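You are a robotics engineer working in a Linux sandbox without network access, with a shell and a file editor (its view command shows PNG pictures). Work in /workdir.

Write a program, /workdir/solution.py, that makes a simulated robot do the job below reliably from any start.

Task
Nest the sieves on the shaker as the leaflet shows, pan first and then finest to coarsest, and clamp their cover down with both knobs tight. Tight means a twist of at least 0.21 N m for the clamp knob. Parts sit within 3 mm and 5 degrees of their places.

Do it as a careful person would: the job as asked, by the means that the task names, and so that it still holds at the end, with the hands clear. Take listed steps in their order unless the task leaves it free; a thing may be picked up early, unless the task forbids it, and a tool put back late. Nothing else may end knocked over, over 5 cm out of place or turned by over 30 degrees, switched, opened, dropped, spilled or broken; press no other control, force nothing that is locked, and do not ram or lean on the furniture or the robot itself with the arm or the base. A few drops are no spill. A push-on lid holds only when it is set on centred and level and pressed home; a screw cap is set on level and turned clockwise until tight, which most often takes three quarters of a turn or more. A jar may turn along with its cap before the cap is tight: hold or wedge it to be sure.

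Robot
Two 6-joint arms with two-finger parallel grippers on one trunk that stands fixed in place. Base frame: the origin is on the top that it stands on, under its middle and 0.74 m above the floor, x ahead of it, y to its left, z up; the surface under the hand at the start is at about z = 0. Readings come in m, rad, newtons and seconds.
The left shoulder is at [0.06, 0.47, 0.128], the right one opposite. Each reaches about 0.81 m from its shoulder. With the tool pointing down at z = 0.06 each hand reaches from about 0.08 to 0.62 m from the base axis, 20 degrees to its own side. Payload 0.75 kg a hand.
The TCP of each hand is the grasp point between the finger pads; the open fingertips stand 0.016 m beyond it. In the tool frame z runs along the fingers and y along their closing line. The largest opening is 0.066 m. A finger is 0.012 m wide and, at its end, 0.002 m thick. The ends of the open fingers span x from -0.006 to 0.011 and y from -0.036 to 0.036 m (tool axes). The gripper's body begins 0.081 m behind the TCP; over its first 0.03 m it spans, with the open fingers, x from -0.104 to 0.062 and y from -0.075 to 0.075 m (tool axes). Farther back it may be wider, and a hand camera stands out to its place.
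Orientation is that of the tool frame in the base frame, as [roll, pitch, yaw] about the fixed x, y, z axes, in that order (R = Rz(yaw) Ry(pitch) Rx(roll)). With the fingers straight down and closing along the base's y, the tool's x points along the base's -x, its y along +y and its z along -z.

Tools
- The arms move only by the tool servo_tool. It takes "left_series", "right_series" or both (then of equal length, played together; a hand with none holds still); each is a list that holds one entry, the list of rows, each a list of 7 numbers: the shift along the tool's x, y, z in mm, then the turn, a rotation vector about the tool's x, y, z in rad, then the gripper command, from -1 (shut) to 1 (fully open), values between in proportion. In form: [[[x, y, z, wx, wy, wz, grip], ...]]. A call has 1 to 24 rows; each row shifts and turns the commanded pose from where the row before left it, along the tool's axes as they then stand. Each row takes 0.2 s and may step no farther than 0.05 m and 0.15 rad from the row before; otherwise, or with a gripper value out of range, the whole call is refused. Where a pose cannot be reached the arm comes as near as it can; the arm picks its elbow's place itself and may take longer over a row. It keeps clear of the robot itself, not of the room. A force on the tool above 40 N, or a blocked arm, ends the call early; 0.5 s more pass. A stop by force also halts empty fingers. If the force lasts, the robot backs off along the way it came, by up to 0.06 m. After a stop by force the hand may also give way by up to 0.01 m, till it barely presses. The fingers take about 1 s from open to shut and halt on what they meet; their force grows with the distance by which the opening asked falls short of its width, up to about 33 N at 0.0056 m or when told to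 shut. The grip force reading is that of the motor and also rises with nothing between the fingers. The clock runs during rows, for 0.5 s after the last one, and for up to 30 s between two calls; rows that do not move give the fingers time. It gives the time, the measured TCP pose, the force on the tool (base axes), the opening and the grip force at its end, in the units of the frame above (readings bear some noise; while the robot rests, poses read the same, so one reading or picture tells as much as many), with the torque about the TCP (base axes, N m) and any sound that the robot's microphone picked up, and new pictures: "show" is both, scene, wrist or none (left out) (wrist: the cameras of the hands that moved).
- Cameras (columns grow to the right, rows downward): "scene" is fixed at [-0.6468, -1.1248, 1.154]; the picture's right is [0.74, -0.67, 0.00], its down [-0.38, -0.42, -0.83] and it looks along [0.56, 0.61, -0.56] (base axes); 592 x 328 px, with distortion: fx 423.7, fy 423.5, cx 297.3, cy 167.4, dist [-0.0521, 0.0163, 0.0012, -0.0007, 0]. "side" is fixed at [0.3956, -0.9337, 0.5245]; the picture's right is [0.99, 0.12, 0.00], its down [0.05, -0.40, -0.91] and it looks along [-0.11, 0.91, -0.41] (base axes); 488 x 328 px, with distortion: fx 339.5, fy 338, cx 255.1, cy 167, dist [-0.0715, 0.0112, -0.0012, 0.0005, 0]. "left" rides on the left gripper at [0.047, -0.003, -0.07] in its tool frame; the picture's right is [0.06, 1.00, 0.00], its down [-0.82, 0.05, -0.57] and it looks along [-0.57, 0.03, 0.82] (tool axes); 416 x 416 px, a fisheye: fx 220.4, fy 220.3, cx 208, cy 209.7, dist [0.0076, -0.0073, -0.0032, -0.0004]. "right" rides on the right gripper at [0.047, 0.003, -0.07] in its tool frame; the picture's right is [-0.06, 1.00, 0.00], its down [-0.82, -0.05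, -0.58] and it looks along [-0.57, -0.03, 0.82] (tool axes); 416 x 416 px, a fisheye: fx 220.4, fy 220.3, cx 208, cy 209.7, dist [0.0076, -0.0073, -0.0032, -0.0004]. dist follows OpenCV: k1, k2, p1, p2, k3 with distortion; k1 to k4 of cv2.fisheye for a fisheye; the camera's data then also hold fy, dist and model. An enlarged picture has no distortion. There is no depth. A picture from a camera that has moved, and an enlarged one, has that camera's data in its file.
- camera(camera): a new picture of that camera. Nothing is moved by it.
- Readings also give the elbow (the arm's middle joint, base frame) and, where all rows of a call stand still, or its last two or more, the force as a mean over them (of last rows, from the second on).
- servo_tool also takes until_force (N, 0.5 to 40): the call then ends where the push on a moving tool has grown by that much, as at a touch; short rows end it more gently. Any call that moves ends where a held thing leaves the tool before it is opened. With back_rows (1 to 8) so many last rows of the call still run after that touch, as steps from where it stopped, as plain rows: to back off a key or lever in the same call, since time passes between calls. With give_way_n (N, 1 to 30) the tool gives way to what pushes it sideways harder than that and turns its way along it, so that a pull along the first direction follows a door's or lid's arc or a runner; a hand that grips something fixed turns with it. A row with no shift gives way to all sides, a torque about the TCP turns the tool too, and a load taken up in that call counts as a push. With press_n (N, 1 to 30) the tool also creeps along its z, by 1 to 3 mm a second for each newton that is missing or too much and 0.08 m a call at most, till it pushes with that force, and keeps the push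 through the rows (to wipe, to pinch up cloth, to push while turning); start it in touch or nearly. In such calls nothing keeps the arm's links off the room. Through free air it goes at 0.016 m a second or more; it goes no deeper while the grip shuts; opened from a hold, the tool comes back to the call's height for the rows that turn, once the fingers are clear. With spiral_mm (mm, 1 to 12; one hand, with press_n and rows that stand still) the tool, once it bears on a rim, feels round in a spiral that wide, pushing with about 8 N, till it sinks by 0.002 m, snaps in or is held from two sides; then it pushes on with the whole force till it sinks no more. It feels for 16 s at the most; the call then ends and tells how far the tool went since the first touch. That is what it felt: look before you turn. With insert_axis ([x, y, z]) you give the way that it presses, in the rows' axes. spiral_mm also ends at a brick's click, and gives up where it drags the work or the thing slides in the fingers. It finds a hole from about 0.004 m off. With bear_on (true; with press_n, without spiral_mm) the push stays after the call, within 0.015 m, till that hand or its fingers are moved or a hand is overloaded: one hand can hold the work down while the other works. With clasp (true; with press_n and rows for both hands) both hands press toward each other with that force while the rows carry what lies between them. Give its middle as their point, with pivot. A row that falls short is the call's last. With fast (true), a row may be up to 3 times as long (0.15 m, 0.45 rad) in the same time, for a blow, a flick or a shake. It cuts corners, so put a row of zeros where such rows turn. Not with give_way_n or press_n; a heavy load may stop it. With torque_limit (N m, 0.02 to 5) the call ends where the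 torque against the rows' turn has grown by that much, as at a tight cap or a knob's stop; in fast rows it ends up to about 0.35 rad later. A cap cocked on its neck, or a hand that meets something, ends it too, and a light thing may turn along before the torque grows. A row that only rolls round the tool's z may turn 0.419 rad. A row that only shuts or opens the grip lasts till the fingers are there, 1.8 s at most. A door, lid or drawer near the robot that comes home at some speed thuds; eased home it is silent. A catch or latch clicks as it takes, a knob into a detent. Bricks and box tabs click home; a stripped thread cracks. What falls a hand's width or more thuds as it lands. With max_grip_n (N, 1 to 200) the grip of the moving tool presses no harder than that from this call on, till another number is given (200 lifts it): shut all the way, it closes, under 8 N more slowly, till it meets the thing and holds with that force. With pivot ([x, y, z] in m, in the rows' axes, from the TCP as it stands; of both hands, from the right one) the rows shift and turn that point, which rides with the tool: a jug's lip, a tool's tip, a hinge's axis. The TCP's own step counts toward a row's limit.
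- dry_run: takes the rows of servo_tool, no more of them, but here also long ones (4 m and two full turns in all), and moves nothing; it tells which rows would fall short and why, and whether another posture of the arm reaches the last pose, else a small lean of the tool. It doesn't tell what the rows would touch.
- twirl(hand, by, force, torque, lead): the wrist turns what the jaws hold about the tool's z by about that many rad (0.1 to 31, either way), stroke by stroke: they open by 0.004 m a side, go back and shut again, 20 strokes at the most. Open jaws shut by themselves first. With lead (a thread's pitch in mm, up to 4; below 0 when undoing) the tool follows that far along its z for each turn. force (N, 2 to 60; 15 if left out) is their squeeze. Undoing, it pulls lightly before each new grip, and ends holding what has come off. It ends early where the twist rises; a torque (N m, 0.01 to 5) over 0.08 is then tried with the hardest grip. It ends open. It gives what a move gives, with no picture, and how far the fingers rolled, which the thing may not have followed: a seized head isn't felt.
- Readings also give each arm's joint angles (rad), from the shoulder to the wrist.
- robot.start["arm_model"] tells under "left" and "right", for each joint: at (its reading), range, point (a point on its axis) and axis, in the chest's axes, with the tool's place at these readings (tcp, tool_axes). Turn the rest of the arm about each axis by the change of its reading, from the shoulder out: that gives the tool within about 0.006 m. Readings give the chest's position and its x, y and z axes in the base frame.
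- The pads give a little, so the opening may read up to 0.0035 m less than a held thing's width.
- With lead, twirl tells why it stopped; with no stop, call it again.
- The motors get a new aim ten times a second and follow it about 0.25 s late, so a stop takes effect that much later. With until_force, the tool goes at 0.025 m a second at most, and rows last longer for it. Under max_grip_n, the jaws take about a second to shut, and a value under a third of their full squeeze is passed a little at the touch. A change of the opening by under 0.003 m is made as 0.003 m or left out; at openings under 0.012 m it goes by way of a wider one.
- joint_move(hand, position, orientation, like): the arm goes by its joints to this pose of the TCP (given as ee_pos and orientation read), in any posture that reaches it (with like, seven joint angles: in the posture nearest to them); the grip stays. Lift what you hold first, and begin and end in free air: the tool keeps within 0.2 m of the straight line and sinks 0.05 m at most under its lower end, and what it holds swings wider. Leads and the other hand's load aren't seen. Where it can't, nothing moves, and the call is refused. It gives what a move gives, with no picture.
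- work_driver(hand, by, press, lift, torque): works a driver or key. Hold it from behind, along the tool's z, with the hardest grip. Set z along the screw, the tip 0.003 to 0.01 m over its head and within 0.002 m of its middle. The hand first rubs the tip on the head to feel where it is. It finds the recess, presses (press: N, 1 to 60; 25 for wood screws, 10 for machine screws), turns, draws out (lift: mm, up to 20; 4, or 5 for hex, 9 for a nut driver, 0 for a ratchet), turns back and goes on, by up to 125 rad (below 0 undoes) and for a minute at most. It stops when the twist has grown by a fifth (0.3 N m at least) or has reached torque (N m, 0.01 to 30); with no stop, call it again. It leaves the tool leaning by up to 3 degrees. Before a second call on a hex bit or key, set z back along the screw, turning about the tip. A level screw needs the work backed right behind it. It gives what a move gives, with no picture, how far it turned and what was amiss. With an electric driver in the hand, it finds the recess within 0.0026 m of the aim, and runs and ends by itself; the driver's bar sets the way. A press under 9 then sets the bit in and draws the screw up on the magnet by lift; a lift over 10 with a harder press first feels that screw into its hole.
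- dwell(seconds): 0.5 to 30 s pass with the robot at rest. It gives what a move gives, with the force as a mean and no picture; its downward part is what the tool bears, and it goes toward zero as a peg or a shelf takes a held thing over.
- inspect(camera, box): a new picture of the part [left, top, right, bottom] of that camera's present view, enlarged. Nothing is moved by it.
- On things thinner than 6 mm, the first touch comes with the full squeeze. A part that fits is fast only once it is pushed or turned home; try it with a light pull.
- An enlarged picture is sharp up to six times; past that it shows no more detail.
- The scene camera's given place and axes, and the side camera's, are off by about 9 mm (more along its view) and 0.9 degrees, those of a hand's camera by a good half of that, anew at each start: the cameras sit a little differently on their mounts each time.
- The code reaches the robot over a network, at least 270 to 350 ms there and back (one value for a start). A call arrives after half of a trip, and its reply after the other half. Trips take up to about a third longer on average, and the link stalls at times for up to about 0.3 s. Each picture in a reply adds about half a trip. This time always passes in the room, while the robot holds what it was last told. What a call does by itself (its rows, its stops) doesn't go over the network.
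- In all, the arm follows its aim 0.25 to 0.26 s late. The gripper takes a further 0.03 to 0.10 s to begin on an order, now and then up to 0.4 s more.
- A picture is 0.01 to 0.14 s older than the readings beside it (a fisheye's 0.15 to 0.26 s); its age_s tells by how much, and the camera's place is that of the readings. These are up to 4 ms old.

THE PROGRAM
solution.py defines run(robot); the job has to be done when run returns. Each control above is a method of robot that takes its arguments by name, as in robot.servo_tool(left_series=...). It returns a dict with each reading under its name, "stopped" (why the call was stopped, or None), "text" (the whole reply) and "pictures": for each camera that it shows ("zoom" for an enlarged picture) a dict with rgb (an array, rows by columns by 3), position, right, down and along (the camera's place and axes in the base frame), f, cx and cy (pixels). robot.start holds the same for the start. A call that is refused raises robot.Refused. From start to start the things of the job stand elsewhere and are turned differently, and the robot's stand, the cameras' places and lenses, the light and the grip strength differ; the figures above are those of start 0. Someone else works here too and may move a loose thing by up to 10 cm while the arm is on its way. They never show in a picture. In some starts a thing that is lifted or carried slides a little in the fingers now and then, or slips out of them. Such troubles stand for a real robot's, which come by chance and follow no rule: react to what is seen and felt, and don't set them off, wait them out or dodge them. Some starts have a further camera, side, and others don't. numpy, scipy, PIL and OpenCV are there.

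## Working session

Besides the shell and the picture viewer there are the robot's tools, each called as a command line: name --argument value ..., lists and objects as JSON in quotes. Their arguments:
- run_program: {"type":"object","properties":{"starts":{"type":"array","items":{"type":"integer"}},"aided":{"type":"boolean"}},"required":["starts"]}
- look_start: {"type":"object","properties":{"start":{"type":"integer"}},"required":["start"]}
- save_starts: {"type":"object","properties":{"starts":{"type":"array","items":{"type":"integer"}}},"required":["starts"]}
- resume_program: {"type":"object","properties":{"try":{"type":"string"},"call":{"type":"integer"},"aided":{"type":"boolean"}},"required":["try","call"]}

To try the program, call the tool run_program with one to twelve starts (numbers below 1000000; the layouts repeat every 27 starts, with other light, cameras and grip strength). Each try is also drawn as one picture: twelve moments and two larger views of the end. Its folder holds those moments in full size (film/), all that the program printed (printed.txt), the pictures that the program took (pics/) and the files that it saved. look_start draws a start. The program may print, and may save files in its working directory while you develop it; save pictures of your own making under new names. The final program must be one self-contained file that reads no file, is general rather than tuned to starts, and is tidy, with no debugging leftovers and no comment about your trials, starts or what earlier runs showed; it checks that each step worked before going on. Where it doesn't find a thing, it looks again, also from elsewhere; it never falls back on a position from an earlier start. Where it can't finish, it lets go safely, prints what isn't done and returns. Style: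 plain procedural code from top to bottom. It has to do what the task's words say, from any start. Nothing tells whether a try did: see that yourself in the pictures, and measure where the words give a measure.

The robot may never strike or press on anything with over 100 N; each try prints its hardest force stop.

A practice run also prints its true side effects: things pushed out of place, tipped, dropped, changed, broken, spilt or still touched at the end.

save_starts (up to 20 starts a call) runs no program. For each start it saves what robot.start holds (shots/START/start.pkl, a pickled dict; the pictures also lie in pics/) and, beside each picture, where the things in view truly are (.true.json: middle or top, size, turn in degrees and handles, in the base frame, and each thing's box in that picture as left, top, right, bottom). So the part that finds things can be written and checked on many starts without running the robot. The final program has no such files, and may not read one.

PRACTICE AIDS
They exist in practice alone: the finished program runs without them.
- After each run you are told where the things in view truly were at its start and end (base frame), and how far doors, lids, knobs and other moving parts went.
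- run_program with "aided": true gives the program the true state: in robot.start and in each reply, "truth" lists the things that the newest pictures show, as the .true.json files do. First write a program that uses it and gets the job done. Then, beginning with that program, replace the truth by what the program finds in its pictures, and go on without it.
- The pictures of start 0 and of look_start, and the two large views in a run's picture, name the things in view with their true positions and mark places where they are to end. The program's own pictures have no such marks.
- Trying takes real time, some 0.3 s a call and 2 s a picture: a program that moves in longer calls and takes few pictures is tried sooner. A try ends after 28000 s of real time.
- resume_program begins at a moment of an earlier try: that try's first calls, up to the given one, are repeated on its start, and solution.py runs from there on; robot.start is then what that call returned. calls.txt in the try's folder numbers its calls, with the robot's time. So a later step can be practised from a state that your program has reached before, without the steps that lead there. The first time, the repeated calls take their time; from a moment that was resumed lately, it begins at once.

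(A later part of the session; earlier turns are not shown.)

```bash
cd /workdir && cat src/f_move.py
```

```text
# ---------------------------------------------------------------- moving

def note(cell, reply):
    """Keep the readings of a reply."""
    for hand, arm in cell.arm.items():
        if hand + "_joint angles" in reply:
            arm.q = inverse(AS_READ[hand], *read_pose(reply, hand))
            arm.width = reply[hand + "_gripper_width"]
            arm.force, arm.torque = np.array(reply[hand + "_force"]), np.array(reply[hand + "_wrist_torque"])
    return reply


def friction(q):
    """By how much each joint's aim must lead it: a share for its weight, and one toward the way it moves."""
    weight = 0.021 * np.sin(q[1] + BEND) + 0.01 * np.sin(q[1] + q[2])
    return (np.array([0, -weight, -0.0095, 0, -0.003, 0]),
            np.array([0.004, 0.0065 + 0.28 * abs(weight), 0.0095, 0.004, 0.004, 0.005]))


def shorten(hand, first, aims):
    """Split the steps between aims that would be too long for one row."""
    out = []
    for a, b in zip([first, *aims], aims):
        (p0, R0), (p1, R1) = forward(AS_READ[hand], a), forward(AS_READ[hand], b)
        count = int(max(np.linalg.norm(p1 - p0) / 0.046, np.linalg.norm(rotvec(R1 @ R0.T)) / 0.138)) + 1
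        out.extend(np.linspace(a, b, count + 1)[1:])
    return out


def send(cell, hand, aims, strict=True, **options):
    """Run the arm through these aims, given as joint readings. Tells whether it ran them all.

    A new opening of the fingers gets a row of its own first. If strict, a stop is trouble."""
    arm, rows = cell.arm[hand], []
    aims = [arm.aim] * (arm.opening != arm.sent) + shorten(hand, arm.aim, aims)
    p0, R0 = forward(AS_READ[hand], arm.aim)
    for p, R in zip(*forward(AS_READ[hand], np.array(aims))):
        rows.append([*(R0.T @ (p - p0) * 1000).tolist(), *rotvec(R0.T @ R).tolist(), 2 * arm.opening / OPEN - 1])
        p0, R0 = p, R
    arm.sent = arm.opening
    for first in range(0, len(rows), 24):
        reply = note(cell, cell.robot.servo_tool(**{hand + "_series": [rows[first:first + 24]]}, **options))
        remarks = [key for key in reply if "out of reach" in key or "leant on" in key]
        if any("leant on" in remark for remark in remarks):
            cell.caution = min(cell.caution + 0.005, 0.02)
        if reply["stopped"] or remarks:
            arm.aim, arm.lost = arm.q, True
            if strict:
                raise Trouble(f"the {hand} arm fell short: {reply['stopped'] or remarks[0]}")
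            return False
    arm.aim = aims[-1]
    return True


def jump(cell, hand, q):
    """Go by the joints to these readings, which also makes the aim known again."""
    arm, (p, R) = cell.arm[hand], forward(AS_READ[hand], q)
    arm.side = np.sign(q - arm.q) * (np.abs(q - arm.q) > 0.04)
    orientation = Rotation.from_matrix(R).as_euler("xyz")
    note(cell, cell.robot.joint_move(hand=hand, position=p.tolist(), orientation=orientation.tolist()))
    arm.aim, arm.lost = q, False


def relax(cell, hand):
    """Aim the arm at where it is."""
    jump(cell, hand, cell.arm[hand].q + friction(cell.arm[hand].q)[0])


def follow(cell, hand, legs, step=0.028, trim=0.0, **options):
    """Follow legs of true joint angles in rows of this length, leading each joint by its friction.

    Up to trim of the error that the joints now show is made up for as well."""
    arm, aims = cell.arm[hand], []
    if arm.lost:
        relax(cell, hand)
        trim = 0.0
    last, (lead, band) = arm.q, friction(arm.q)
    bias = (arm.aim - arm.q - lead - band * arm.side).clip(-trim, trim)
    for leg in legs:
        p, R = forward(AS_READ[hand], leg)
        turned = Rotation.from_matrix(R[1:] @ np.swapaxes(R[:-1], 1, 2)).magnitude() if len(leg) > 1 else []
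        rows = np.cumsum([0, *np.maximum(np.linalg.norm(np.diff(p, axis=0), axis=1), np.multiply(turned, 0.28)) / step])
        for at in np.linspace(0, rows[-1], max(int(np.ceil(rows[-1])), 1) + 1)[1:]:
            q = np.array([np.interp(at, rows, column) for column in leg.T]) - cell.errors[hand][:6]
            moves = np.abs(q - last) > 0.002
            arm.side, last = np.where(moves, np.sign(q - last), arm.side), np.where(moves, q, last)
            lead, band = friction(q)
            aims.append(q + lead + band * arm.side + bias)
    return send(cell, hand, aims, **options)


def line(cell, hand, p, R, step=0.015, trim=0.015):
    """Move the tool straight to a pose."""
    p0, R0 = tool(cell, hand)
    share = np.linspace(0, 1, 25)[:, None]
    turns = Rotation.from_rotvec(share * rotvec(R @ R0.T)).as_matrix()
    leg = posture(cell, hand, p0 + share * (p - p0), turns @ R0)
    if slack(hand, leg[-1] - cell.errors[hand][:6]) < -0.008:
        raise Trouble("out of reach")
    follow(cell, hand, [leg], step, trim)


def rise(cell, hand, height, step=0.008):
    """Move the tool straight up, as far as the arm's reach allows."""
    p, R = tool(cell, hand)
    tops = p + np.linspace(0, height, 11)[:, None] * UP
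    within = slack(hand, posture(cell, hand, tops, R) - cell.errors[hand][:6]) > 0
    if within.any():
        line(cell, hand, tops[within][-1], R, step, 0.0)


def settle(cell, hand, p, R, points, within, height=0.002, lean=0.025, tries=6):
    """Work off the last error of the tool's pose, with the small joints where they can do it.

    within bounds the level error of these points of the tool frame, height their mean height and lean the turn."""
    arm, goal = cell.arm[hand], p + points @ R.T

    def miss(q):
        at, turned = forward(root_of(cell, hand), q)
        off = goal - at - points @ turned.T
        return np.concatenate([off[:, :2].ravel() / within / len(off) ** 0.5, [off[:, 2].mean() / height],
                               rotvec(R @ turned.T) / lean])

    def size(error):
        return max(np.linalg.norm(error[:-4]), abs(error[-4]), np.linalg.norm(error[-3:]))

    for _ in range(tries):
        q = joints(cell, hand)
        error = miss(q)
        DEBUG.setdefault("settle", []).append(float(round(size(error), 1)))
        if size(error) < 1:
            return
        J = np.stack([error - miss(q + step) for step in np.eye(6) * 1e-6], 1) / 1e-6
        for used in ([3, 4, 5], [2, 3, 4, 5], [0, 3, 4, 5], [0, 2, 3, 4, 5], [1, 2, 3, 4, 5], [0, 1, 2, 3, 4, 5]):
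            change = np.zeros(6)
            change[used] = np.linalg.solve(J[:, used].T @ J[:, used] + 300 * np.eye(len(used)), J[:, used].T @ error)
            if size(error - J @ change) < 0.8:
                break
        side = np.where(np.abs(change) > 0.001, np.sign(change), arm.side)
        aim = arm.aim + 0.8 * change.clip(-0.03, 0.03) * (side * change > 0) + 0.6 * friction(q)[1] * (side - arm.side)
        arm.side = side
        send(cell, hand, [aim] * 3)


def set_opening(cell, hand, opening):
    arm = cell.arm[hand]
    arm.opening = opening
    send(cell, hand, [arm.aim], strict=False)


def travel(cell, hand, goal):
    """Take the empty hand to these true joint angles. Only one arm is out at a time."""
    park(cell, other(hand))
    arm = cell.arm[hand]
    arm.parked = False
    follow(cell, hand, free_route(cell, hand, goal))


def park(cell, hand):
    arm = cell.arm[hand]
    if not arm.parked:
        follow(cell, hand, free_route(cell, hand, mirrored(hand, PARKED)))
        arm.parked = True


# ---------------------------------------------------------------- looking

def snapshot(cell, hand):
    """A picture from a hand's camera, once the arm has come to rest."""
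    note(cell, cell.robot.dwell(seconds=0.5))
    view = make_view(hand, cell.mount[hand], cell.robot.camera(camera=hand)["pictures"][hand])
    return develop(view, cell.tint[hand]) if hand in cell.tint else view


def close_up(cell, view, point, radius):
    """An enlarged picture of a point that the present wide view shows."""
    place, axes = eye(view, cell.errors[view["hand"]])
    half = int(np.clip(view["f"] * radius / np.linalg.norm(point - place), 35, 150))
    u, v = np.clip(lens(view, (point - place) @ axes), half + 1, len(view["rgb"]) - half - 2).astype(int).tolist()
    picture = cell.robot.inspect(camera=view["hand"], box=[u - half, v - half, u + half, v + half])["pictures"]["zoom"]
    return develop(make_view(view["hand"], view["mount"], picture), cell.tint[view["hand"]])


def viewpoints(cell, hand, point, count, far, low, skip=()):
    """Well spread, free postures from which a hand's camera sees a point: up to that far, from above that angle."""
    (offset, _), random, drawn = cell.mount[hand], cell.random.uniform, 3000
    toward = leaning(random(-np.pi, np.pi, drawn), np.pi / 2 - random(low, low + 1.1, drawn).clip(None, 1.5))
    places = point - toward[..., 2] * random(far - 0.09, far, (drawn, 1))
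    R = toward @ rz(random(-1.2, 1.2, drawn)) @ ry(random(-0.05, 0.25, drawn))
    q = posture(cell, hand, places - R @ offset, R)
    usable = (slack(hand, q) > 0.15) & (q[:, 2] > 0.9)
    q, places = q[usable], places[usable]
    rays = places[:, None] + (point - places)[:, None] * np.linspace(0, 0.85, 20)[:, None]
    usable = (clearance(cell, hand, q, OPEN) > 0.03) & (distance(obstacles(cell, skip), rays).min(1) > 0.003)
    q, marks = q[usable], np.hstack([places, 0.06 * q])[usable]
    chosen = [np.linalg.norm(q - joints(cell, hand), axis=1).argmin()] if len(q) and count else []
    while 0 < len(chosen) < count:
        chosen.append(np.linalg.norm(marks[:, None] - marks[chosen], axis=2).min(1).argmax())
    return q[chosen]


SURVEY = np.array([[-0.29, -0.44, 2.17, 0.57, 1.36, -1.02], [0.55, -0.06, 1.32, -0.28, 2.02, -1.19],
                   [0.68, 0.23, 1.02, 0.26, 1.47, -0.8], [1.19, -0.29, 1.7, -0.13, 1.95, 0.07],
                   [1.0, 0.0, 1.24, 0.35, 1.68, 1.17], [1.01, -0.27, 1.74, 0.27, 1.73, 1.33],
                   [0.59, -0.26, 1.63, 0.37, 1.88, 0.66], [0.3, 0.21, 0.97, 0.31, 2.08, 0.83]])
KNOBS = ("knob 1", "knob 2")
LOOSE = ("bar",) + SIEVES + ("cover", "pan") + KNOBS
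LEAST_LIKENESS = {"bar": 0.45, "sieve": 0.07, "cover": 0.3, "pan": 0.45, "knob": 0.6, "shaker": 0.45}
SEEN = 0.42
NEARLY_THERE = np.diag([0.004, 0.004, 0.001, 0.005, 0.005, 0.03])
UNSURE = np.diag([0.003, 0.003, 0.003, 0.07, 0.07, 0.03])


def convincing(thing):
    kind = kind_of(thing["name"])
    return thing["match"] > (0.5 if kind == "knob" else 0.43) and thing["likeness"] > LEAST_LIKENESS[kind]


def find_leaflet(views, errors, things):
    """The near right corner of the leaflet's foot: the paper is the largest patch that is bluer than the table."""
    blue = blend([overhead(v, errors[v["hand"]], 0.005) for v in views], lambda F: F[..., 2])
    beyond = GRID - things["shaker"]["p"]
    paper = (blue > 0.07) & uncovered(things.values()) & (beyond[..., 0] > 0) & (np.abs(beyond[..., 1] - 0.3) < 0.3)
    paper = cv2.morphologyEx(paper.astype(np.uint8), cv2.MORPH_OPEN, np.ones((5, 5), np.uint8))
    labels = cv2.connectedComponents(paper)[1]
    patch = GRID[labels == np.bincount(labels.ravel(), minlength=2)[1:].argmax() + 1]
    if len(patch) < 500:
        raise Trouble("the leaflet was not found")
    x = np.percentile(patch[:, 0], 0.5)
    return np.array([x, patch[patch[:, 0] < x + 0.06, 1].min()]) - 0.005


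def survey(cell):
    """Look the table over with both hands; find the things and the arms' errors. A second look is from other angles."""
    views, sway = [], np.array([0.1, 0, 0, 0.12, 0, 0.3]) * bool(cell.things)
    cell.things, cell.missing = {}, {}
    for hand in HANDS:
        taken = []
        for q in SURVEY + cell.random.uniform(-sway, sway, SURVEY.shape):
            jump(cell, hand, mirrored(hand, q))
            taken.append(snapshot(cell, hand))
        jump(cell, hand, mirrored(hand, PARKED))
        cell.tint[hand] = table_tint(taken)
        views += [develop(view, cell.tint[hand]) for view in taken]
    cell.errors = rough_errors(views)
    for names, windows in ((LOOSE[:6], [4, 3, 2, 1.5]), (("shaker",) + LOOSE[6:], [2, 1.5, 1.2, 1])):
        for name in names:
            cell.things[name] = search(views, cell.errors, name, cell.things)
        calibrate(views, list(cell.things.values()), cell.errors, windows)
    if not convincing(cell.things["shaker"]):
        raise Trouble("the shaker was not found")
    cell.leaflet = find_leaflet(views, cell.errors, cell.things)
    return views


def study_shaker(cell, views):
    """Look closely at the shaker from several sides, to know it and the arms' errors best where it counts."""
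    shaker = cell.things["shaker"]
    for hand in HANDS:
        for q in viewpoints(cell, hand, shaker["p"] + 0.13 * UP, 3, 0.26, 0.1, ["shaker"]):
            travel(cell, hand, q)
            view = snapshot(cell, hand)
            views += [view, close_up(cell, view, shaker["p"] + 0.07 * UP, 0.065)]
    calibrate(views, list(cell.things.values()), cell.errors, [2, 1.5, 1.2, 1, 1, 1])
    for name in LOOSE:
        thing = fit([dict(view, shaker=shaker) for view in views], cell.errors, cell.things[name], [1.2])
        log("survey", name, thing["p"][:2], round(thing["likeness"], 2), round(thing["match"], 2))
        if not convincing(thing):
            forget(cell, name)


def forget(cell, name):
    """Note that a thing is no longer where it was thought to be."""
    cell.missing[name] = cell.things.pop(name)


def near_views(cell, name, point, count):
    """Views of a thing at this point from several sides, one by one, while the hand is still there."""
    for hand in sorted(HANDS, key=lambda h: cell.arm[h].parked):
        postures = viewpoints(cell, hand, point + 0.01 * UP, count, 0.22, 0.5, [name])
        count -= len(postures)
        for q in postures:
            travel(cell, hand, q)
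            yield snapshot(cell, hand)


def look_round(cell, name, guess):
    """Measure a thing that is near this pose, from two sides. Gives None if it is not seen there."""
    views = list(near_views(cell, name, guess["p"], 2))
    seen = refit(views, cell.errors, guess, 2.5 * UNSURE, 60) if views else dict(guess, match=0)
    log("   round", name, ((seen["p"] - guess["p"]) * 1e3).round(1), "lean %.1f" % np.degrees(lean(seen)), round(seen["match"], 2))
    keep(cell, views, [seen])
    return seen if seen["match"] > SEEN else None


def look_at_knob(cell, name, spot):
    """See which way up a knob at this spot lies. Gives None if that is not clear."""
    views = [close_up(cell, view, spot + 0.012 * UP, 0.03) for view in near_views(cell, name, spot, 4)]
    if not views:
        return None
    seen = fit_resting([dict(view, shaker=cell.things["shaker"]) for view in views], cell.errors, name, spot)
    log("   rest", name, seen["p"], np.degrees(seen["tip"]), round(seen["match"], 2))
    keep(cell, views, [dict(seen, name="tumbled")])
    if seen["match"] < 0.48:
        return None
    return seen if seen["tip"] else dict(seen, p=seen["p"] * [1, 1, 0], R=np.eye(3))


def look_on_table(cell, name, spot):
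    """Find a thing on the table: first round a spot, then everywhere. Gives None if it is not found."""
    hands, views = sorted(HANDS, key=lambda hand: np.linalg.norm(spot - SHOULDER[hand])), []
    rounds = [(hand, viewpoints(cell, hand, spot + 0.02 * UP, 2, 0.33, 0.7), 0.17) for hand in hands]
    for hand in hands:
        postures = mirrored(hand, SURVEY)
        rounds.append((hand, postures[clearance(cell, hand, postures, OPEN) > 0.02], 1))
    region = distance(obstacles(cell)[1:], GRID) > 0
    for hand, postures, radius in rounds:
        for q in postures:
            travel(cell, hand, q)
            views.append(snapshot(cell, hand))
        if len(postures):
            thing = search(views, cell.errors, name, cell.things, region & (np.linalg.norm(GRID - spot, axis=2) < radius))
            log("   look_for", name, thing["p"], round(thing["likeness"], 2), round(thing["match"], 2))
            keep(cell, views[-len(postures):][:2], [thing])
            seen = thing if convincing(thing) else None
            if name in KNOBS and thing["likeness"] > 0.35:
                seen = look_at_knob(cell, name, thing["p"]) or seen
                region &= np.linalg.norm(GRID - thing["p"], axis=2) > 0.02
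            elif not seen and thing["likeness"] > LEAST_LIKENESS[kind_of(name)] and thing["match"] > 0.2:
                seen = look_round(cell, name, thing)
            if seen:
                return seen
    return None


def find_missing(cell):
    """Look again for each thing whose place is not known, also up on the shaker if it was last there."""
    for name, last in list(cell.missing.items()):
        thing = None
        if np.linalg.norm((last["p"] - cell.things["shaker"]["p"])[:2]) < 0.1 and last["p"][2] > 0.05:
            thing = look_round(cell, name, last)
        thing = thing or look_on_table(cell, name, last["p"] * [1, 1, 0])
        if not thing:
            raise Trouble(f"the {name} was not found")
        cell.things[name] = {**thing, "found anew": True}
        del cell.missing[name]
```

```bash
cd /workdir && cat src/g_carry.py
```

```text
# ---------------------------------------------------------------- picking and carrying

PAD = np.array([0.0025, 0, 0.009])
# Where the pads meet each thing, in its own axes, and how wide the fingers are opened for it.
RIM_GRIPS = [(0, 0.0487, 0.0235), (0, -0.0487, 0.0235)], 0.026
GRIPS = {"sieve": RIM_GRIPS, "pan": RIM_GRIPS, "cover": ([(0, 0, 0.021)], 0.04), "knob": ([(0, 0, 0.0145)], 0.044),
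         "bar": ([(x, 0, 0.011) for x in (-0.07, -0.05, -0.03, 0, 0.03, 0.05, 0.07)], 0.049)}
TILTS = np.radians(np.arange(-45, 51, 5))
EMPTY = 0.0005


def compose(a, b):
    """The pose b, given in the frame a, as seen from outside. Each may be one pose or many."""
    return a[0] + (a[1] @ b[0][..., None])[..., 0], a[1] @ b[1]


def invert(a):
    return -a[1].T @ a[0], a[1].T


def pose(thing):
    return thing["p"], thing["R"]


def holds(name):
    """Ways to hold a thing: poses of the tool in its axes, how well each is liked, and which are steady.

    The others, the bar by an end or a knob askew, only serve to get a thing out of a cramped place."""
    ways = [(*point, tilt, 0) for point in GRIPS[kind_of(name)][0] for tilt in TILTS]
    if name in KNOBS:
        ways += [(0, 0, 0.0145 + 0.009 * abs(roll), tilt, roll)
                 for roll in (-0.4, -0.22, 0.22, 0.4) for tilt in TILTS[7:18]]
    points, tilts, rolls = np.array(ways)[:, :3], *np.array(ways)[:, 3:].T
    R = Rotation.from_rotvec(np.outer(rolls, [1, 0, 0])).as_matrix() @ leaning(0 * tilts, tilts)
    liking = (1 - 0.45 * np.abs(tilts - 0.45) - 3 * (tilts - 0.72).clip(0)) * (1 - 150 * points[:, 0] ** 2 - abs(rolls))
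    return (points - R @ PAD, R), liking, (np.abs(points[:, 0]) < 0.04) & (rolls == 0)


def turned_holds(name, hold):
    """A hold, or many, in all the turns about the thing's upright axis that come to the same."""
    turns = rz(np.radians(np.arange(0, 360, {"bar": 180, "knob": 5}.get(kind_of(name), 10))))
    return compose((np.zeros(3), turns), (hold[0][..., None, :], hold[1][..., None, :, :]))


def ease(cell, hand, name, p, R, height):
    """How roomy and how well within reach these tool poses are, also when raised; zero where they won't do."""
    merit = np.full(p.shape[:-1], 0.03)
    for lifted, opening in ((height, OPEN), (0, GRIPS[kind_of(name)][1])):
        q = posture(cell, hand, p + lifted * UP, R)
        merit = np.minimum(merit, 0.1 * slack(hand, q - cell.errors[hand][:6]) - 0.0015)
        live = merit > 0
        gap = clearance(cell, hand, q[live], opening, grasping=name)
        merit[live] = np.minimum(merit[live], np.maximum(gap - 0.002, 0.2 * (gap + 0.004)))
    return merit.clip(0) * (1 - 0.1 * (np.abs(q[..., 5]) - 1.2).clip(0) - 0.7 * (1.1 - q[..., 2]).clip(0, 1))


def hover(name, p):
    """How far a thing at this place is lifted to be clear of what is round it."""
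    return 0.056 if name == "bar" and p[2] > 0.05 else 0.04


def access(cell, name, place):
    """The ease of each hold on a thing at this pose, by hand, hold and turn.

    A bar that is wedged aslant on a rod comes free only if it is lifted by its low end."""
    ways, liking, steady = holds(name)
    p, R = compose(place, turned_holds(name, ways))
    allowed = steady[:, None] | (place[0][2] < 0.05)
    if name == "bar" and place[0][2] > 0.05 and abs(place[1][2, 0]) > 0.09:
        allowed = (p + R @ PAD - place[0]) @ place[1][:, 0] * np.sign(place[1][2, 0]) < -0.04
    return np.array([ease(cell, hand, name, p, R, hover(name, place[0])) for hand in HANDS]) * liking[:, None] * allowed


def link(a, b):
    """For each hand and hold, how well it serves at two places with this access."""
    a, b = a.max(2), b.max(2)
    return np.minimum(a, b) * (1 + 10 * (a + b))


def free_spots(cell, name, count):
    """Poses on the open table, within the arms' reach, where a thing can be set down."""
    y = cell.things["shaker"]["p"][1]
    spots = cell.random.uniform([0.12, max(y - 0.51, -0.5), 0.004], [0.55, min(y + 0.51, 0.5), 0.004], (1500, 3))
    size = {"bar": 0.1, "knob": 0.03}.get(kind_of(name), 0.055)
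    room = distance(obstacles(cell, [name])[1:], spots) - size
    spots = spots[room > min(0.04, np.percentile(room, 90))][:count] * [1, 1, 0]
    return [(spot, rz(cell.random.uniform(0, np.pi))) for spot in spots]


def plan(cell, name, goal):
    """The hand and hold with which to take a thing, and a stop on the table if no hold serves well all the way."""
    here, there = access(cell, name, pose(cell.things[name])), access(cell, name, goal)
    merits, stop = link(here, there), None
    best = 1.7 * merits.max()
    if merits.max() < 0.012:
        for spot in free_spots(cell, name, 60 if name == "bar" else 25):
            midway = access(cell, name, spot)
            first, second = link(here, midway), link(midway, there).max()
            merit = min(first.max(), second) + 0.01 * second
            if merit > best and second > 1.7 * link(here, there).max():
                best, merits, stop = merit, first, spot
    if merits.max() <= 0:
        forget(cell, name)
        raise Trouble(f"the {name} is out of reach")
    k, way = np.unravel_index(merits.argmax(), merits.shape)
    p, R = turned_holds(name, holds(name)[0])
    turn = here[k, way].argmax()
    log(name, HANDS[k], "merit %.4f" % merits.max(), "tilt", np.degrees(np.arcsin(holds(name)[0][1][way][0, 2])).round(), "stop", stop and stop[0], "call", cell.robot.n)
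    return HANDS[k], (p[way, turn], R[way, turn]), stop


def in_the_way(cell, name):
    """The loose thing, if any, that keeps the hands from this one."""
    thing = cell.things[name]
    best, culprit = 2 * access(cell, name, pose(thing)).max() + 0.002, None
    if best > 0.01:
        return None
    for near in list(cell.things.values()):
        if near["name"] not in (name, "shaker") and near["p"][2] < 0.02 and np.linalg.norm(near["p"] - thing["p"]) < 0.25:
            del cell.things[near["name"]]
            merit = access(cell, name, pose(thing)).max()
            cell.things[near["name"]] = near
            if merit > best and access(cell, near["name"], pose(near)).max() > 0:
                best, culprit = merit, near["name"]
    return culprit


def move_aside(cell, name, away_from):
    """Set a thing down in the open, where it is easy to take again."""
    here = access(cell, name, pose(cell.things[name]))
    spots = [spot for spot in free_spots(cell, name, 30) if np.linalg.norm(spot[0] - away_from) > 0.22]
    if not spots:
        raise Trouble(f"there is no room for the {name}")
    easy = [access(cell, name, spot) for spot in spots]
    goal = spots[np.argmax([link(here, there).max() * there.max((1, 2)).sum() for there in easy])]
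    hand, hold, stop = plan(cell, name, goal)
    pick(cell, hand, name, hold)
    set_down(cell, hand, stop or goal)


def check_place(cell, hand, name):
    """Measure where a thing stands, from the hand above it. The bar's long sides fit even if it was moved along them."""
    view, thing = snapshot(cell, hand), cell.things[name]
    seen = refit([view], cell.errors, thing, UNSURE if thing["p"][2] > 0.003 or lean(thing) > 0.03 else NEARLY_THERE)
    log("   hover", name, ((seen["p"] - thing["p"]) * 1e3).round(1), round(seen["match"], 2), seen["count"])
    keep(cell, [view], [seen])
    if seen["match"] < (0.65 if name == "bar" and not thing.get("found anew") else SEEN):
        forget(cell, name)
        raise Trouble(f"the {name} is not where it was")
    cell.things[name] = seen


def load_pose(cell, hand):
    """The load as a thing in the room."""
    load = cell.arm[hand].load
    p, R = compose(tool(cell, hand), pose(load))
    return dict(load, p=p, R=R)


def in_fingers(cell, hand, slide, swing):
    """How far the load may be off its guess if it can slide between the pads and swing about them."""
    p, R = tool(cell, hand)
    lever = load_pose(cell, hand)["p"] - p - R @ PAD
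    turns = R * [0.025, swing, 0.025]
    return np.block([[R * [slide, 0.0012, slide], np.cross(turns.T, lever).T], [np.zeros((3, 3)), turns]])


def measure_load(cell, hand, strict=True):
    """Measure how the load sits in the fingers. Gives the view. If strict, it must be seen as well as felt."""
    arm, view = cell.arm[hand], snapshot(cell, hand)
    guess, views = load_pose(cell, hand), [view]
    if guess["name"] in KNOBS:
        views = [unmasked(view), unmasked(dict(close_up(cell, view, guess["p"] + 0.012 * UP, 0.024), q=view["q"]))]
    seen = refit(views, cell.errors, guess, in_fingers(cell, hand, 0.0025, 0.06))
    if seen["match"] < 0.7:
        slid = refit(views, cell.errors, guess, in_fingers(cell, hand, 0.007, 0.25), 60)
        seen = slid if slid["match"] > seen["match"] + 0.05 else seen
    log("   load", ((seen["p"] - guess["p"]) * 1e3).round(1), "turn", np.degrees(rotvec(seen["R"] @ guess["R"].T)).round(1), round(seen["match"], 2), seen["count"], "width", arm.width)
    keep(cell, views, [seen])
    if arm.width < EMPTY or (strict and seen["match"] < SEEN):
        raise Trouble(f"the {guess['name']} is not in the fingers as it should be")
    if seen["match"] >= SEEN:
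        p, R = compose(invert(tool(cell, hand)), pose(seen))
        arm.load = dict(name=seen["name"], p=p, R=R)
    return view


def pick(cell, hand, name, hold, look=True):
    arm = cell.arm[hand]
    p, R = compose(pose(cell.things[name]), hold)
    arm.opening = OPEN
    travel(cell, hand, posture(cell, hand, p + 0.04 * UP, R))
    if look:
        check_place(cell, hand, name)
    p, R = compose(pose(cell.things[name]), hold)
    arm.opening = GRIPS[kind_of(name)][1]
    line(cell, hand, p + 0.022 * UP, R, 0.01)
    settle(cell, hand, p + 0.022 * UP, R, PAD[None], 0.002, 0.003)
    line(cell, hand, p, R, 0.006)
    settle(cell, hand, p, R, PAD[None], 0.0015, 0.0015, tries=4)
    set_opening(cell, hand, 0)
    thing = cell.things.pop(name)
    p, R = compose(invert(tool(cell, hand)), pose(thing))
    arm.load = dict(name=name, p=p, R=R)
    rise(cell, hand, hover(name, thing["p"]))
    if look:
        measure_load(cell, hand)


def holding_at(cell, hand, p, R):
    """The tool pose that brings the load to this pose."""
    return compose((p, R), invert(pose(cell.arm[hand].load)))


def carry(cell, hand, goal, height):
    """Carry the load to this height above a pose, or a turn of it that comes to the same. Gives the pose taken.

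    A level load stays level on the way unless there is no such path."""
    load = cell.arm[hand].load
    p, R = compose(goal, turned_holds(load["name"], invert(pose(load))))
    merits = ease(cell, hand, load["name"], p, R, height)
    merits *= 1 - 0.03 * np.abs(posture(cell, hand, p, R) - joints(cell, hand)).sum(1)
    best = np.argsort(-merits)[:min(3, (merits > 0).sum())]
    for level, k in [(level, k) for level in (load_pose(cell, hand)["R"][2, 2] > 0.9, False) for k in best]:
        above = p[k] + height * UP, R[k]
        try:
            legs = level_route(cell, hand, *above) if level else free_route(cell, hand, posture(cell, hand, *above))
        except Trouble:
            continue
        if not level: log("   not level")
        follow(cell, hand, legs, 0.02)
        return compose((p[k], R[k]), pose(load))
    raise Trouble(f"the {load['name']} cannot be set there as it is held")


def lower_to(cell, hand, p, R, step, within=None, **bounds):
    """Bring the load straight to a pose, to within so much if that is given."""
    line(cell, hand, *holding_at(cell, hand, p, R), step)
    if within:
        load = cell.arm[hand].load
        ends = np.outer((1, -1), load["R"][:, 0]) * (ROD_APART if load["name"] == "bar" else 0)
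        settle(cell, hand, *holding_at(cell, hand, p, R), load["p"] + ends, within, **bounds)


def release(cell, hand):
    """Let go of the load where it is, and lift the fingers clear."""
    arm, thing = cell.arm[hand], load_pose(cell, hand)
    arm.load, cell.things[thing["name"]] = None, thing
    set_opening(cell, hand, GRIPS[kind_of(thing["name"])][1])
    rise(cell, hand, 0.038)
    arm.opening = OPEN


def set_down(cell, hand, spot, look=True):
    """Set the load on the table."""
    name = cell.arm[hand].load["name"]
    p, R = carry(cell, hand, spot, 0.04)
    if look:
        measure_load(cell, hand, strict=False)
    lower_to(cell, hand, p + 0.01 * UP, R, 0.008)
    lower_to(cell, hand, p - 0.002 * UP, R, 0.003)
    release(cell, hand)
    cell.things[name].update(p=cell.things[name]["p"] * [1, 1, 0], R=R)


def unload(cell, hand):
    """Set the load on the table, at the nearest roomy spot that it can be carried to."""
    load = cell.arm[hand].load
    spots, ways = free_spots(cell, load["name"], 150), turned_holds(load["name"], invert(pose(load)))
    merits = [min(ease(cell, hand, load["name"], *compose(spot, ways), 0.04).max(), 0.02)
              - 0.01 * np.linalg.norm(spot[0] - tool(cell, hand)[0]) for spot in spots]
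    set_down(cell, hand, spots[cell.random.choice(np.argsort(merits)[-4:])])


def stand_up(cell, name):
    """Take a toppled knob by its head, swing it toward upright about the pads, and set it down in the open.

    It is carried as if the way it is to lie next were upright."""
    knob, (ways, _, steady), options = cell.things[name], holds(name), []
    middle = np.maximum(knob["p"] + knob["R"] @ HEAD, [-np.inf, -np.inf, 0.0115])
    p, R = (part[:, ::36] for part in turned_holds(name, ways))
    spots = [(spot, access(cell, name, spot)) for spot in free_spots(cell, name, 12)]
    for swing in [knob["tip"] - tip for tip, _ in RESTS if tip <= knob["tip"]]:
        for yaw in np.arange(0, 2 * np.pi, 0.3) if knob["tip"] > 3 else [heading(-knob["R"][:, 2])]:
            axes = rz(yaw) @ ry(-swing)
            grasps = compose((middle - axes @ HEAD, axes), (p, R))
            here = np.array([ease(cell, hand, name, *grasps, 0.04) for hand in HANDS]) * steady[:, None]
            here *= grasps[1][..., 2, 2] < -0.64
            for spot, there in spots:
                merits = link(here, there)
                k, way = np.unravel_index(merits.argmax(), merits.shape)
                at = way, here[k, way].argmax()
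                options.append((merits.max() * (0.15 + swing), HANDS[k], spot, (p[at], R[at]),
                                (grasps[0][at], grasps[1][at])))
    merit, hand, spot, hold, grasp = max(options, key=lambda option: option[0])
    if merit <= 0:
        raise Trouble(f"the {name} has fallen out of reach")
    log("stand up", name, hand, "merit %.4f" % merit, "tilt", np.degrees(np.arcsin(hold[1][0, 2])), "call", cell.robot.n)
    pick(cell, hand, name, compose(invert(pose(knob)), grasp), look=False)
    cell.arm[hand].load.update(zip(("p", "R"), invert(hold)))
    set_down(cell, hand, spot, look=False)
    forget(cell, name)


def find_all(cell):
    """Find whatever is missing, and stand toppled knobs up."""
    for _ in range(8):
        find_missing(cell)
        toppled = [name for name in KNOBS if cell.things[name].get("tip")]
        if not toppled:
            return
        stand_up(cell, toppled[0])
    raise Trouble("a knob does not stay upright")


def let_down(cell, hand):
    """Lower the load straight onto what is under it, and let go."""
    load, drops = load_pose(cell, hand), np.arange(0, 0.5, 0.002)
    spheres = load_spheres(load["name"])
    middles = spheres[:, :3] @ load["R"].T + load["p"] - drops[:, None, None] * UP
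    rests = (distance(obstacles(cell), middles) < spheres[:, 3]).any(1)
    lower_to(cell, hand, load["p"] - drops[rests.argmax()] * UP, load["R"], 0.005)
    release(cell, hand)
```

```bash
cd /workdir && cat dev/tw.py dev/x7.py dev/rec.py final.py; python dev/tw.py runs/054_start76 runs/054_start72 runs/054_start77 | cut -c1-400
```

```text
import sys,re
for d in sys.argv[1:]:
    t=open(d+'/log.txt').read()
    t=t[t.find('wrench'):]
    o=''
    for l in t.split('\n'):
        l=l.strip()
        if l.startswith('wrench'): o+='\n'+re.sub(r'\(np.float64\([^)]*\), ','',l)+'  '
        elif l.startswith('gap'): o+=' ['+l.split()[1]+']'
        elif l.startswith('stroke'): o+=' %d'%(100*float(l.split()[2]))+('' if 'True' in l else '!')
        elif l.startswith(('loose','tight')): o+='\n      '+l[:15]+' '+' '.join('%d'%(100*float(a))+('' if abs(float(b)-.0268)<.0004 else '(%.1f)'%(1e3*float(b))) for a,b in re.findall(r'\(([-\d.]+), ([\d.]+)\)',l))
    print('==',d,o)
import glob,re
def stack(cell):
    t=cell.robot.last.get('truth') or [];k=[x for x in t if 'knob' in x['name']]
    return ' '.join('%s(%+d,%+d,%d,t%d%s)'%(x['name'].split()[-1][0],round((x['centre'][0]-cell.mid[0])*1e3),round((x['centre'][1]-cell.mid[1])*1e3),round(x['centre'][2]*1e3),x['tilt'],',y%d'%x['yaw'] if 'clamp' in x['name'] else '') for x in t if 'leaf' not in x['name'])
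_measure_gap=measure_gap
def measure_gap(cell,way):
    g=_measure_gap(cell,way);cell.robot.camera(camera='scene');log('@ gap',way.name,'%.2f'%(g*1e3),stack(cell));return g
def run(robot):
    S=os.getcwd().split('_start')[-1];d='../043_start'+S
    robot=Rec(robot);cell=restore(d+'/cell_11.pkl',robot);note(cell,robot.dwell(seconds=0.5));cell.n0=0
    cell.mid=np.mean([x['centre'] for x in robot.camera(camera='scene')['truth'] if 'knob' in x['name']],0)
    work(cell,12)

# ---- dev only
import pickle, os, sys, time
np.set_printoptions(precision=4, suppress=True, linewidth=200)
LOG=open("log.txt","a") if os.path.exists(".link") else sys.stdout
def log(*a): print(*a,file=LOG,flush=True)
def _pack(r):
    r=dict(r);r.pop("text",None);r["pictures"]={k:dict(v,rgb=cv2.imencode(".png",v["rgb"])[1]) for k,v in (r.get("pictures") or {}).items()};return r
def _unpack(r):
    r=dict(r);r["pictures"]={k:dict(v,rgb=cv2.imdecode(v["rgb"],1)) for k,v in r["pictures"].items()};return r
class Rec:
    def __init__(s,robot):
        s.robot=robot;s.start=robot.start;s.Refused=robot.Refused;s.f=open("calls.pkl","wb");s.n=0;s.put("start",{},robot.start)
    def put(s,n,k,r): pickle.dump((n,k,r if isinstance(r,str) else _pack(r)),s.f);s.f.flush();s.last=r
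    def __getattr__(s,n):
        def call(**k):
            s.n+=1
            try: r=getattr(s.robot,n)(**k)
            except s.Refused as e: s.put(n,k,str(e));log("REFUSED",n,e);raise
            s.put(n,k,r)
            for l in (r.get('text') or '').split('\n'):
                if any(w in l for w in ('sound','thud','crack','click','heard')): log('SOUND call',s.n,l[:200])
            if r.get("stopped"): log("call",s.n,"stopped:",r["stopped"])
            return r
        return call
def calls(d):
    f=open(d+"/calls.pkl","rb");o=[]
    while True:
        try: o.append(pickle.load(f))
        except EOFError: return o
class End(BaseException): pass
class Replay:
    class Refused(Exception): pass
    def __init__(s,d): s.c=calls(d);s.start=_unpack(s.c[0][2]);s.n=0;s.last=s.start
    def __getattr__(s,n):
        def call(**k):
            s.n+=1
            if s.n>=len(s.c) or s.c[s.n][0]!=n: raise End(s.n,n)
            if isinstance(s.c[s.n][2],str): raise s.Refused(s.c[s.n][2])
            s.last=_unpack(s.c[s.n][2]);return s.last
        return call
def save(cell,tag):
    d=dict(vars(cell));r=d.pop('robot');d['views']=[{k:v for k,v in w.items() if k not in('F','open')} for w in d.get('views',[])]
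    pickle.dump(d,open(f'cell_{tag}.pkl','wb'));log('SAVED',tag,'call',r.n+getattr(cell,'n0',0),'clock',r.last.get('clock'))
def restore(path,robot,dev=False):
    cell=SimpleNamespace(**pickle.load(open(path,'rb')));cell.robot=robot
    cell.caution=getattr(cell,'caution',0.0);cell.errors={h:np.append(e,np.zeros(ERRORS-len(e))) for h,e in cell.errors.items()}
    if dev:
        for v in cell.views: develop(v,cell.tint[v['hand']])
    return cell
def drawn(view,errors,things,k=2,w=1.5):
    im=cv2.resize(view['rgb'],None,fx=k,fy=k,interpolation=cv2.INTER_CUBIC).copy();place,axes=eye(view,errors[view['hand']])
    for t in things:
        if not shows(view,place,axes,t): continue
        ww=window_for(view,w);P,_,off,clear,ins=measure(view,place,axes,t,ww)
        for u,o,c,i in zip(lens(view,(P-place)@axes),off,clear,ins):
            if i: cv2.circle(im,tuple(np.int32(np.clip(((u+0.5)*k-0.5)*16,-1e6,1e6))),20,(0,255,255) if c>0.3 and abs(o)<ww else (255,0,255),-1,cv2.LINE_AA,4)
    return im
KEPT=[0]
def keep(cell,views,things):
    for v in views:
        KEPT[0]+=1;cv2.imwrite(f'k{KEPT[0]:03d}_{things[0]["name"].replace(" ","")}.jpg',drawn(v,cell.errors,things)[...,::-1])
        pickle.dump(({k:x for k,x in v.items() if k not in('F','open')},things,dict(cell.errors),cell.tint),open(f'k{KEPT[0]:03d}.pkl','wb'))
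    t=[(x['name'][-5:],x['centre'],x.get('tilt')) for x in cell.robot.last.get('truth') or [] if x['centre'][2]>0.02 and 'leaf' not in x['name']]
    log('      k',KEPT[0],'call',cell.robot.n,t[-1:] if t else '',DEBUG.pop('settle',''))
DEBUG={}
def truth_of(cell):
    return [(x['name'][-4:],round(x['centre'][2]*1e3),x['yaw'],x.get('tilt')) for x in cell.robot.last.get('truth') or [] if ('knob' in x['name'] or 'bar' in x['name']) and x['centre'][2]>0.1]
# builds the tidy solution.py from src/
import ast,glob,re,sys
s=''.join(open(f).read() for f in sorted(glob.glob('/workdir/src/*.py')))
def swap(a,b):
    global s
    assert s.count(a)==1,(a,s.count(a));s=s.replace(a,b)
swap('        if not level: log("   not level")\n','')
swap('arm.opening, seen = 0, []','arm.opening = 0')
swap('            seen.append((round(float(torque), 2), arm.width))\n','')
swap('def work(cell, first=0):\n    for k, (title, step, arguments) in list(enumerate(STEPS))[first:]:','def run(robot):\n    cell = new_cell(robot)\n    for k, (_, step, arguments) in enumerate(STEPS):')
lines=s.split('\n');drop=set()
for n in ast.walk(ast.parse(s)):
    if isinstance(n,ast.stmt) and re.match(r'(log|keep|save)\(|DEBUG',lines[n.lineno-1].strip()):
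        drop|=set(range(n.lineno-1,n.end_lineno))
s='\n'.join(l for i,l in enumerate(lines) if i not in drop).rstrip()+'\n'
for w in ('log(','keep(','DEBUG','truth','robot.n','save('): assert w not in s,w
open(sys.argv[1] if len(sys.argv)>1 else '/workdir/solution.py','w').write(s)
compile(s,'solution.py','exec');print(len(s.split('\n')),'lines; longest',max(map(len,s.split('\n'))))
== runs/054_start76 
wrench knob 1 'right') [40. 95.  5.] call 384   [7.50] 20 19 24 21 20 17 17 19 17 [4.76] 17 19 18 13 19 17 14 14 6 [1.69] 13 18 [1.32] 13 [0.75]
wrench knob 2 'left') [  35.   25. -110.] call 449   [7.50] 21 20 20 20 22 22 [4.85] 22 25 25 25 26 21 [1.79] 21 27 26 [0.36]
      loose idle 0.16 13 11 12 12 10 10 4 6 -4 -2 -2 -1 4 9 8 6 9 14
      loose idle 0.16 17 12 17 11 14 11 6 4 1 2 5 11 8 14 16 21 21 25
      tight idle 0.16 22 31 24 25 26 34 25 25 20 22 25 28 32 33 52(27.9) [-0.66]
wrench knob 1 'right') [40. 95.  5.] call 576   [0.75] 33 [0.30]
      loose idle 0.14 14 16 12 12 14 13 10 10 15 13 15 15
      loose idle 0.14 17 19 23 21 23 27 22 20 23 24 27 28
      loose idle 0.14 35 0 24(26.4) 27(25.2)
      loose idle 0.14 27 19(26.1) 19(25.2)
      loose idle 0.14 28 13(26.4) 25(25.8)
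      loose idle 0.14 39 12 24(26.1) 22(25.5)
      loose idle 0.14 34 22(26.4) 27(26.1) 21(25.2)
      loose idle 0.14 25 16(26.1) 17(25.5)
      loose idle 0.14 26 17(26.1) 31(25.8)
      loose idle 0.14 36 15(26.4) 25(25.5)
      loose idle 0.14 31 20(26.1) 19(25.5)
      loose idle 0.14 26 24(26.1) 21(25.5)
      loose idle 0.14 31 21(26.4) 27(26.1) 18(25.8)
      loose idle 0.14 28 17(26.4) 6(25.8)
      loose idle 0.14 25 20(26.1) 25(25.8)
wrench knob 1 'right') [40. 95.  5.] call 686   [-0.26]
      loose idle 0.14 31 18(26.1) 28(25.8)
      loose idle 0.14 28 25(26.4) 32(25.8)
      loose idle 0.14 28 21(26.1) 28(25.5)
      loose idle 0.14 33 21(26.4) 18(25.8)
      loose idle 0.14 26 20(26.1) 26(25.8)
      loose idle 0.14 28 27(26.1) 15(25.5)
      loose idle 0.14 28 21(26.1) 19(25.5)
      loose idle 0.14 28 19(26.1) 27(25.5)
      loose idle 0.14 23 26(26.1) 22(25.5)
      loose idle 0.14 28 20(26.1) 22(25.5)
      loose idle 0.14 26 21(26.1) 26(25.5)
      loose idle 0.14 27 24(26.1) 28(25.5)
      loose idle 0.14 26 21(26.1) 26(25.5)
      loose idle 0.14 25 17(26.1) 16(25.5)
      loose idle 0.14 28 23(26.1) 18(25.5)
wrench knob 1 'right') [40. 95.  5.] call 767   [-0.25]
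      loose idle 0.15 28 19(26.1) 16(25.5)
      loose idle 0.15 27 16(26.1) 23(25.5)
      loose idle 0.15 25 15(26.1) 23(25.5)
      loose idle 0.15 22 14(26.1) 15(25.2)
      loose idle 0.15 23 21(26.1) 19(25.5)
      loose idle 0.15 19 22(26.1) 20(25.2)
      loose idle 0.15 28 14(26.1) 19(25.5)
      loose idle 0.15 24 18(26.1) 19(25.5)
      loose idle 0.15 -1(25.8)
      loose idle 0.15 22 17(26.1) 11(25.5)
      loose idle 0.15 1(25.8)
      loose idle 0.15 25 10(25.8)
      loose idle 0.15 -3(25.5)
      loose idle 0.15 21 21(25.8)
      loose idle 0.15 -1(26.4) 25(25.8)
wrench knob 1 'right') [40. 95.  5.] call 839   [-0.25]
      loose idle 0.14 -4(25.8)
      loose idle 0.14 26 24(25.8)
      loose idle 0.14 -4(25.8)
      loose idle 0.14 1(25.5)
      loose idle 0.14 3 25(25.8)
      loose idle 0.14 25 15(25.8)
      loose idle 0.14 23 22(25.8)
      loose idle 0.14 -21(26.4) 15(25.5)
      loose idle 0.14 -4(25.5)
      loose idle 0.14 21 20(25.8)
      loose idle 0.14 -18(26.1) 20(25.5)
      loose idle 0.14 4(25.5)
      loose idle 0.14 23 17(25.8)
      loose idle 0.14 28 24(25.8)
      loose idle 0.14 11(26.4) 20(25.5)
wrench knob 1 'right') [40. 95.  5.] call 900   [-0.17]
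      loose idle 0.13 25 16(25.8)
      loose idle 0.13 1(26.4) 15(25.8)
      loose idle 0.13 1(25.5)
      loose idle 0.13 26 24(26.1) 24(25.5)
      loose idle 0.13 27 16(25.8)
      loose idle 0.13 24 17(25.8)
      loose idle 0.13 11(26.4) 20(25.5)
      loose idle 0.13 25 19(25.8)
      loose idle 0.13 -19(26.1) 21(25.5)
      loose idle 0.13 7(25.5)
      loose idle 0.13 30 17(26.1) 18(25.5)
      loose idle 0.13 -22(26.1) 16(25.5)
      loose idle 0.13 28 14(26.1) 15(25.2)
      loose idle 0.13 14(26.4) 21(25.8)
      loose idle 0.13 3(25.5)
wrench knob 1 'right') [40. 95.  5.] call 966   [-0.05]
      loose idle 0.13 -3(25.5)
      loose idle 0.13 -2(25.5)
      loose idle 0.13 23 16(25.8)
      loose idle 0.13 -5(25.8)
      loose idle 0.13 12(26.4) 14(25.5)
      loose idle 0.13 24 20(25.8)
      loose idle 0.13 28 14(26.1) 18(25.5)
      loose idle 0.13 26 12(25.8)
      loose idle 0.13 -1(25.5)
      loose idle 0.13 5(25.5)
      loose idle 0.13 28 11(26.1) 10(25.2)
      loose idle 0.13 25 13(26.1) 17(25.5)
      loose idle 0.13 24 18(26.1) 18(25.2)
      loose idle 0.13 -4(25.8)
      loose idle 0.13 26 17(25.8)
wrench knob 1 'right') [40. 95.  5.] call 1030   [-0.04]
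      loose idle 0.12 -6(25.5)
      loose idle 0.12 7(25.5)
      loose idle 0.12 -20(26.1) 16(25.5)
      loose idle 0.12 25 14(26.1) 20(25.2)
      loose idle 0.12 7(25.8)
      loose idle 0.12 25 16(25.8)
      loose idle 0.12 -4(25.5)
      loose idle 0.12 3(25.5)
      loose idle 0.12 -2(25.5)
      loose idle 0.12 1(25.5)
      loose idle 0.12 -1(25.8)
      loose idle 0.12 -4(25.5)
      loose idle 0.12 -15(26.1) 19(25.5)
      loose idle 0.12 4(25.8)
      loose idle 0.12 5(25.5)
wrench knob 1 'right') [40. 95.  5.] call 1086   [-0.16]
      loose idle 0.12 7(25.5)
      loose idle 0.12 4(25.5)
      loose idle 0.12 11(25.8)
      loose idle 0.12 9(25.5)
      loose idle 0.12 16(25.8)
      loose idle 0.12 9(25.5)
      loose idle 0.12 3(25.5)
      loose idle 0.12 25 22(25.8)
      loose idle 0.12 6(25.8)
      loose idle 0.12 3(25.8)
      loose idle 0.12 31 17(26.1) 25(25.5)
      loose idle 0.12 25 20(26.1) 25(25.5)
      loose idle 0.12 7(25.8)
      loose idle 0.12 6(25.8)
      loose idle 0.12 8(25.5)
== runs/054_start72 
wrench knob 1 'right') [40. 95.  5.] call 452   [7.50] 21 21 19 19 28 21 16 18 20 [4.67] 22 22 14 15 20 20 20 15 20 [1.93] 22 16 15 [0.83]
wrench knob 2 'left') [  35.   25. -110.] call 513   [7.50] 21 20 21 21 16 19 [4.81] 20 18 16 19 16 17 [2.03] 14 19 7 13 [0.15]
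      loose idle 0.14 1 -4 4 -1 5 2 4 1 1 5 6 10 11 12 10 11 11 15
      tight idle 0.14 18 17 16 21 16 17 16 22 24 28 28 33 32 51 [-0.66]
wrench knob 1 'right') [40. 95.  5.] call 622   [0.84] 33 30 [0.28]
      loose idle 0.15 18 19 20 21 22 22 25 24 30 30 34 37
      loose idle 0.15 24(27.3) 21 5(25.7)
      loose idle 0.15 2 12(26.1) 19(25.4)
      loose idle 0.15 10 28(26.1) 18(25.4)
      loose idle 0.15 1 13(26.1) 13(25.4)
      loose idle 0.15 36(27.7) 10 11(25.7)
      loose idle 0.15 5 10(26.1) 15(25.4)
      loose idle 0.15 6(26.1) 13(25.7)
      loose idle 0.15 37(27.7) 3 5(26.1) 26(25.7)
      loose idle 0.15 26(27.3) 25 13(25.7)
      loose idle 0.15 37(27.7) 6 12(26.1) 30(25.7)
      loose idle 0.15 12 20(25.7)
      loose idle 0.15 8 12(26.1) 15(25.4)
      loose idle 0.15 -4 13(26.1) 18(25.4)
      loose idle 0.15 -8 25(26.1) 21(25.4)
wrench knob 1 'right') [40. 95.  5.] call 721   [-0.24]
      loose idle 0.13 4 36(26.1) 17(25.4)
      loose idle 0.13 10(26.1) 28(25.7)
      loose idle 0.13 12 33(26.1) 17(25.4)
      loose idle 0.13 -6 8(26.1) 10(25.4)
      loose idle 0.13 15(26.1) 18(25.7)
      loose idle 0.13 13(26.1) 34(25.7)
      loose idle 0.13 16(27.7) 5 9(25.7)
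      loose idle 0.13 16 28(26.1) 10(25.4)
      loose idle 0.13 15(26.1) 16(25.7)
      loose idle 0.13 12 13(26.1) 3(25.4)
      loose idle 0.13 18(25.7)
      loose idle 0.13 16(25.7)
      loose idle 0.13 33(25.7)
      loose idle 0.13 13(26.1) 13(25.7)
      loose idle 0.13 11 9(26.1) 2(25.4)
wrench knob 1 'right') [40. 95.  5.] call 791   [-0.11]
      loose idle 0.13 22 32(25.7)
      loose idle 0.13 14(26.1) 15(25.7)
      loose idle 0.13 14(26.1) 21(25.7)
      loose idle 0.13 -5 31(26.1) 9(25.4)
      loose idle 0.13 16(26.1) 15(25.7)
      loose idle 0.13 24(25.7)
      loose idle 0.13 16(26.1) 23(25.7)
      loose idle 0.13 -4 17(26.1) 5(25.4)
      loose idle 0.13 15(26.1) 25(25.7)
      loose idle 0.13 -3 10(26.1) 17(25.4)
      loose idle 0.13 13(26.1) 8(25.7)
      loose idle 0.13 -4 27(26.1) 14(25.4)
      loose idle 0.13 10 12(26.1) 3(25.4)
      loose idle 0.13 13 32(25.7)
      tight idle 0.13 45(25.7) [0.27]
wrench knob 2 'left') [  35.   25. -110.] call 863   [-0.41]
      tight idle 0.14 45 44(27.3) [-0.31]
== runs/054_start77 
wrench knob 1 'right') [40. 95.  5.] call 407   [7.50] 17 17 18 18 20 16 14 17 20 [4.64] 15 14 19 13 20 22 19 19 17 [1.60] 13 16 [1.24]
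wrench knob 2 'left') [  35.   25. -110.] call 466   [7.50] 18 27 20 21 21 27 [4.70] 22 21 20 20 23 22 [1.81] 26 22 20 [0.22]
      loose idle 0.15 13 6 9 6 6 3 7 3 -2 2 7 5 7 5 8 13 10 11
      loose idle 0.15 9 10 8 12 5 8 6 1 3 10 9 13 17 26 18 22 17 13
      tight idle 0.15 19 24 26 18 20 19 16 13 14 16 27 25 50 [-0.80]
wrench knob 1 'right') [40. 95.  5.] call 591   [1.16] 28 33 39 [0.06]
      loose idle 0.16 23 20 26 26 22 22 27 28 28 35 33 36
      tight idle 0.16 73(27.5) [-0.06]
wrench knob 2 'left') [  35.   25. -110.] call 641   [-0.71]
wrench knob 2 'left') [  35.   25. -110.] call 675   [-0.70]
      tight idle 0.15 74(27.4) [-0.75]
```

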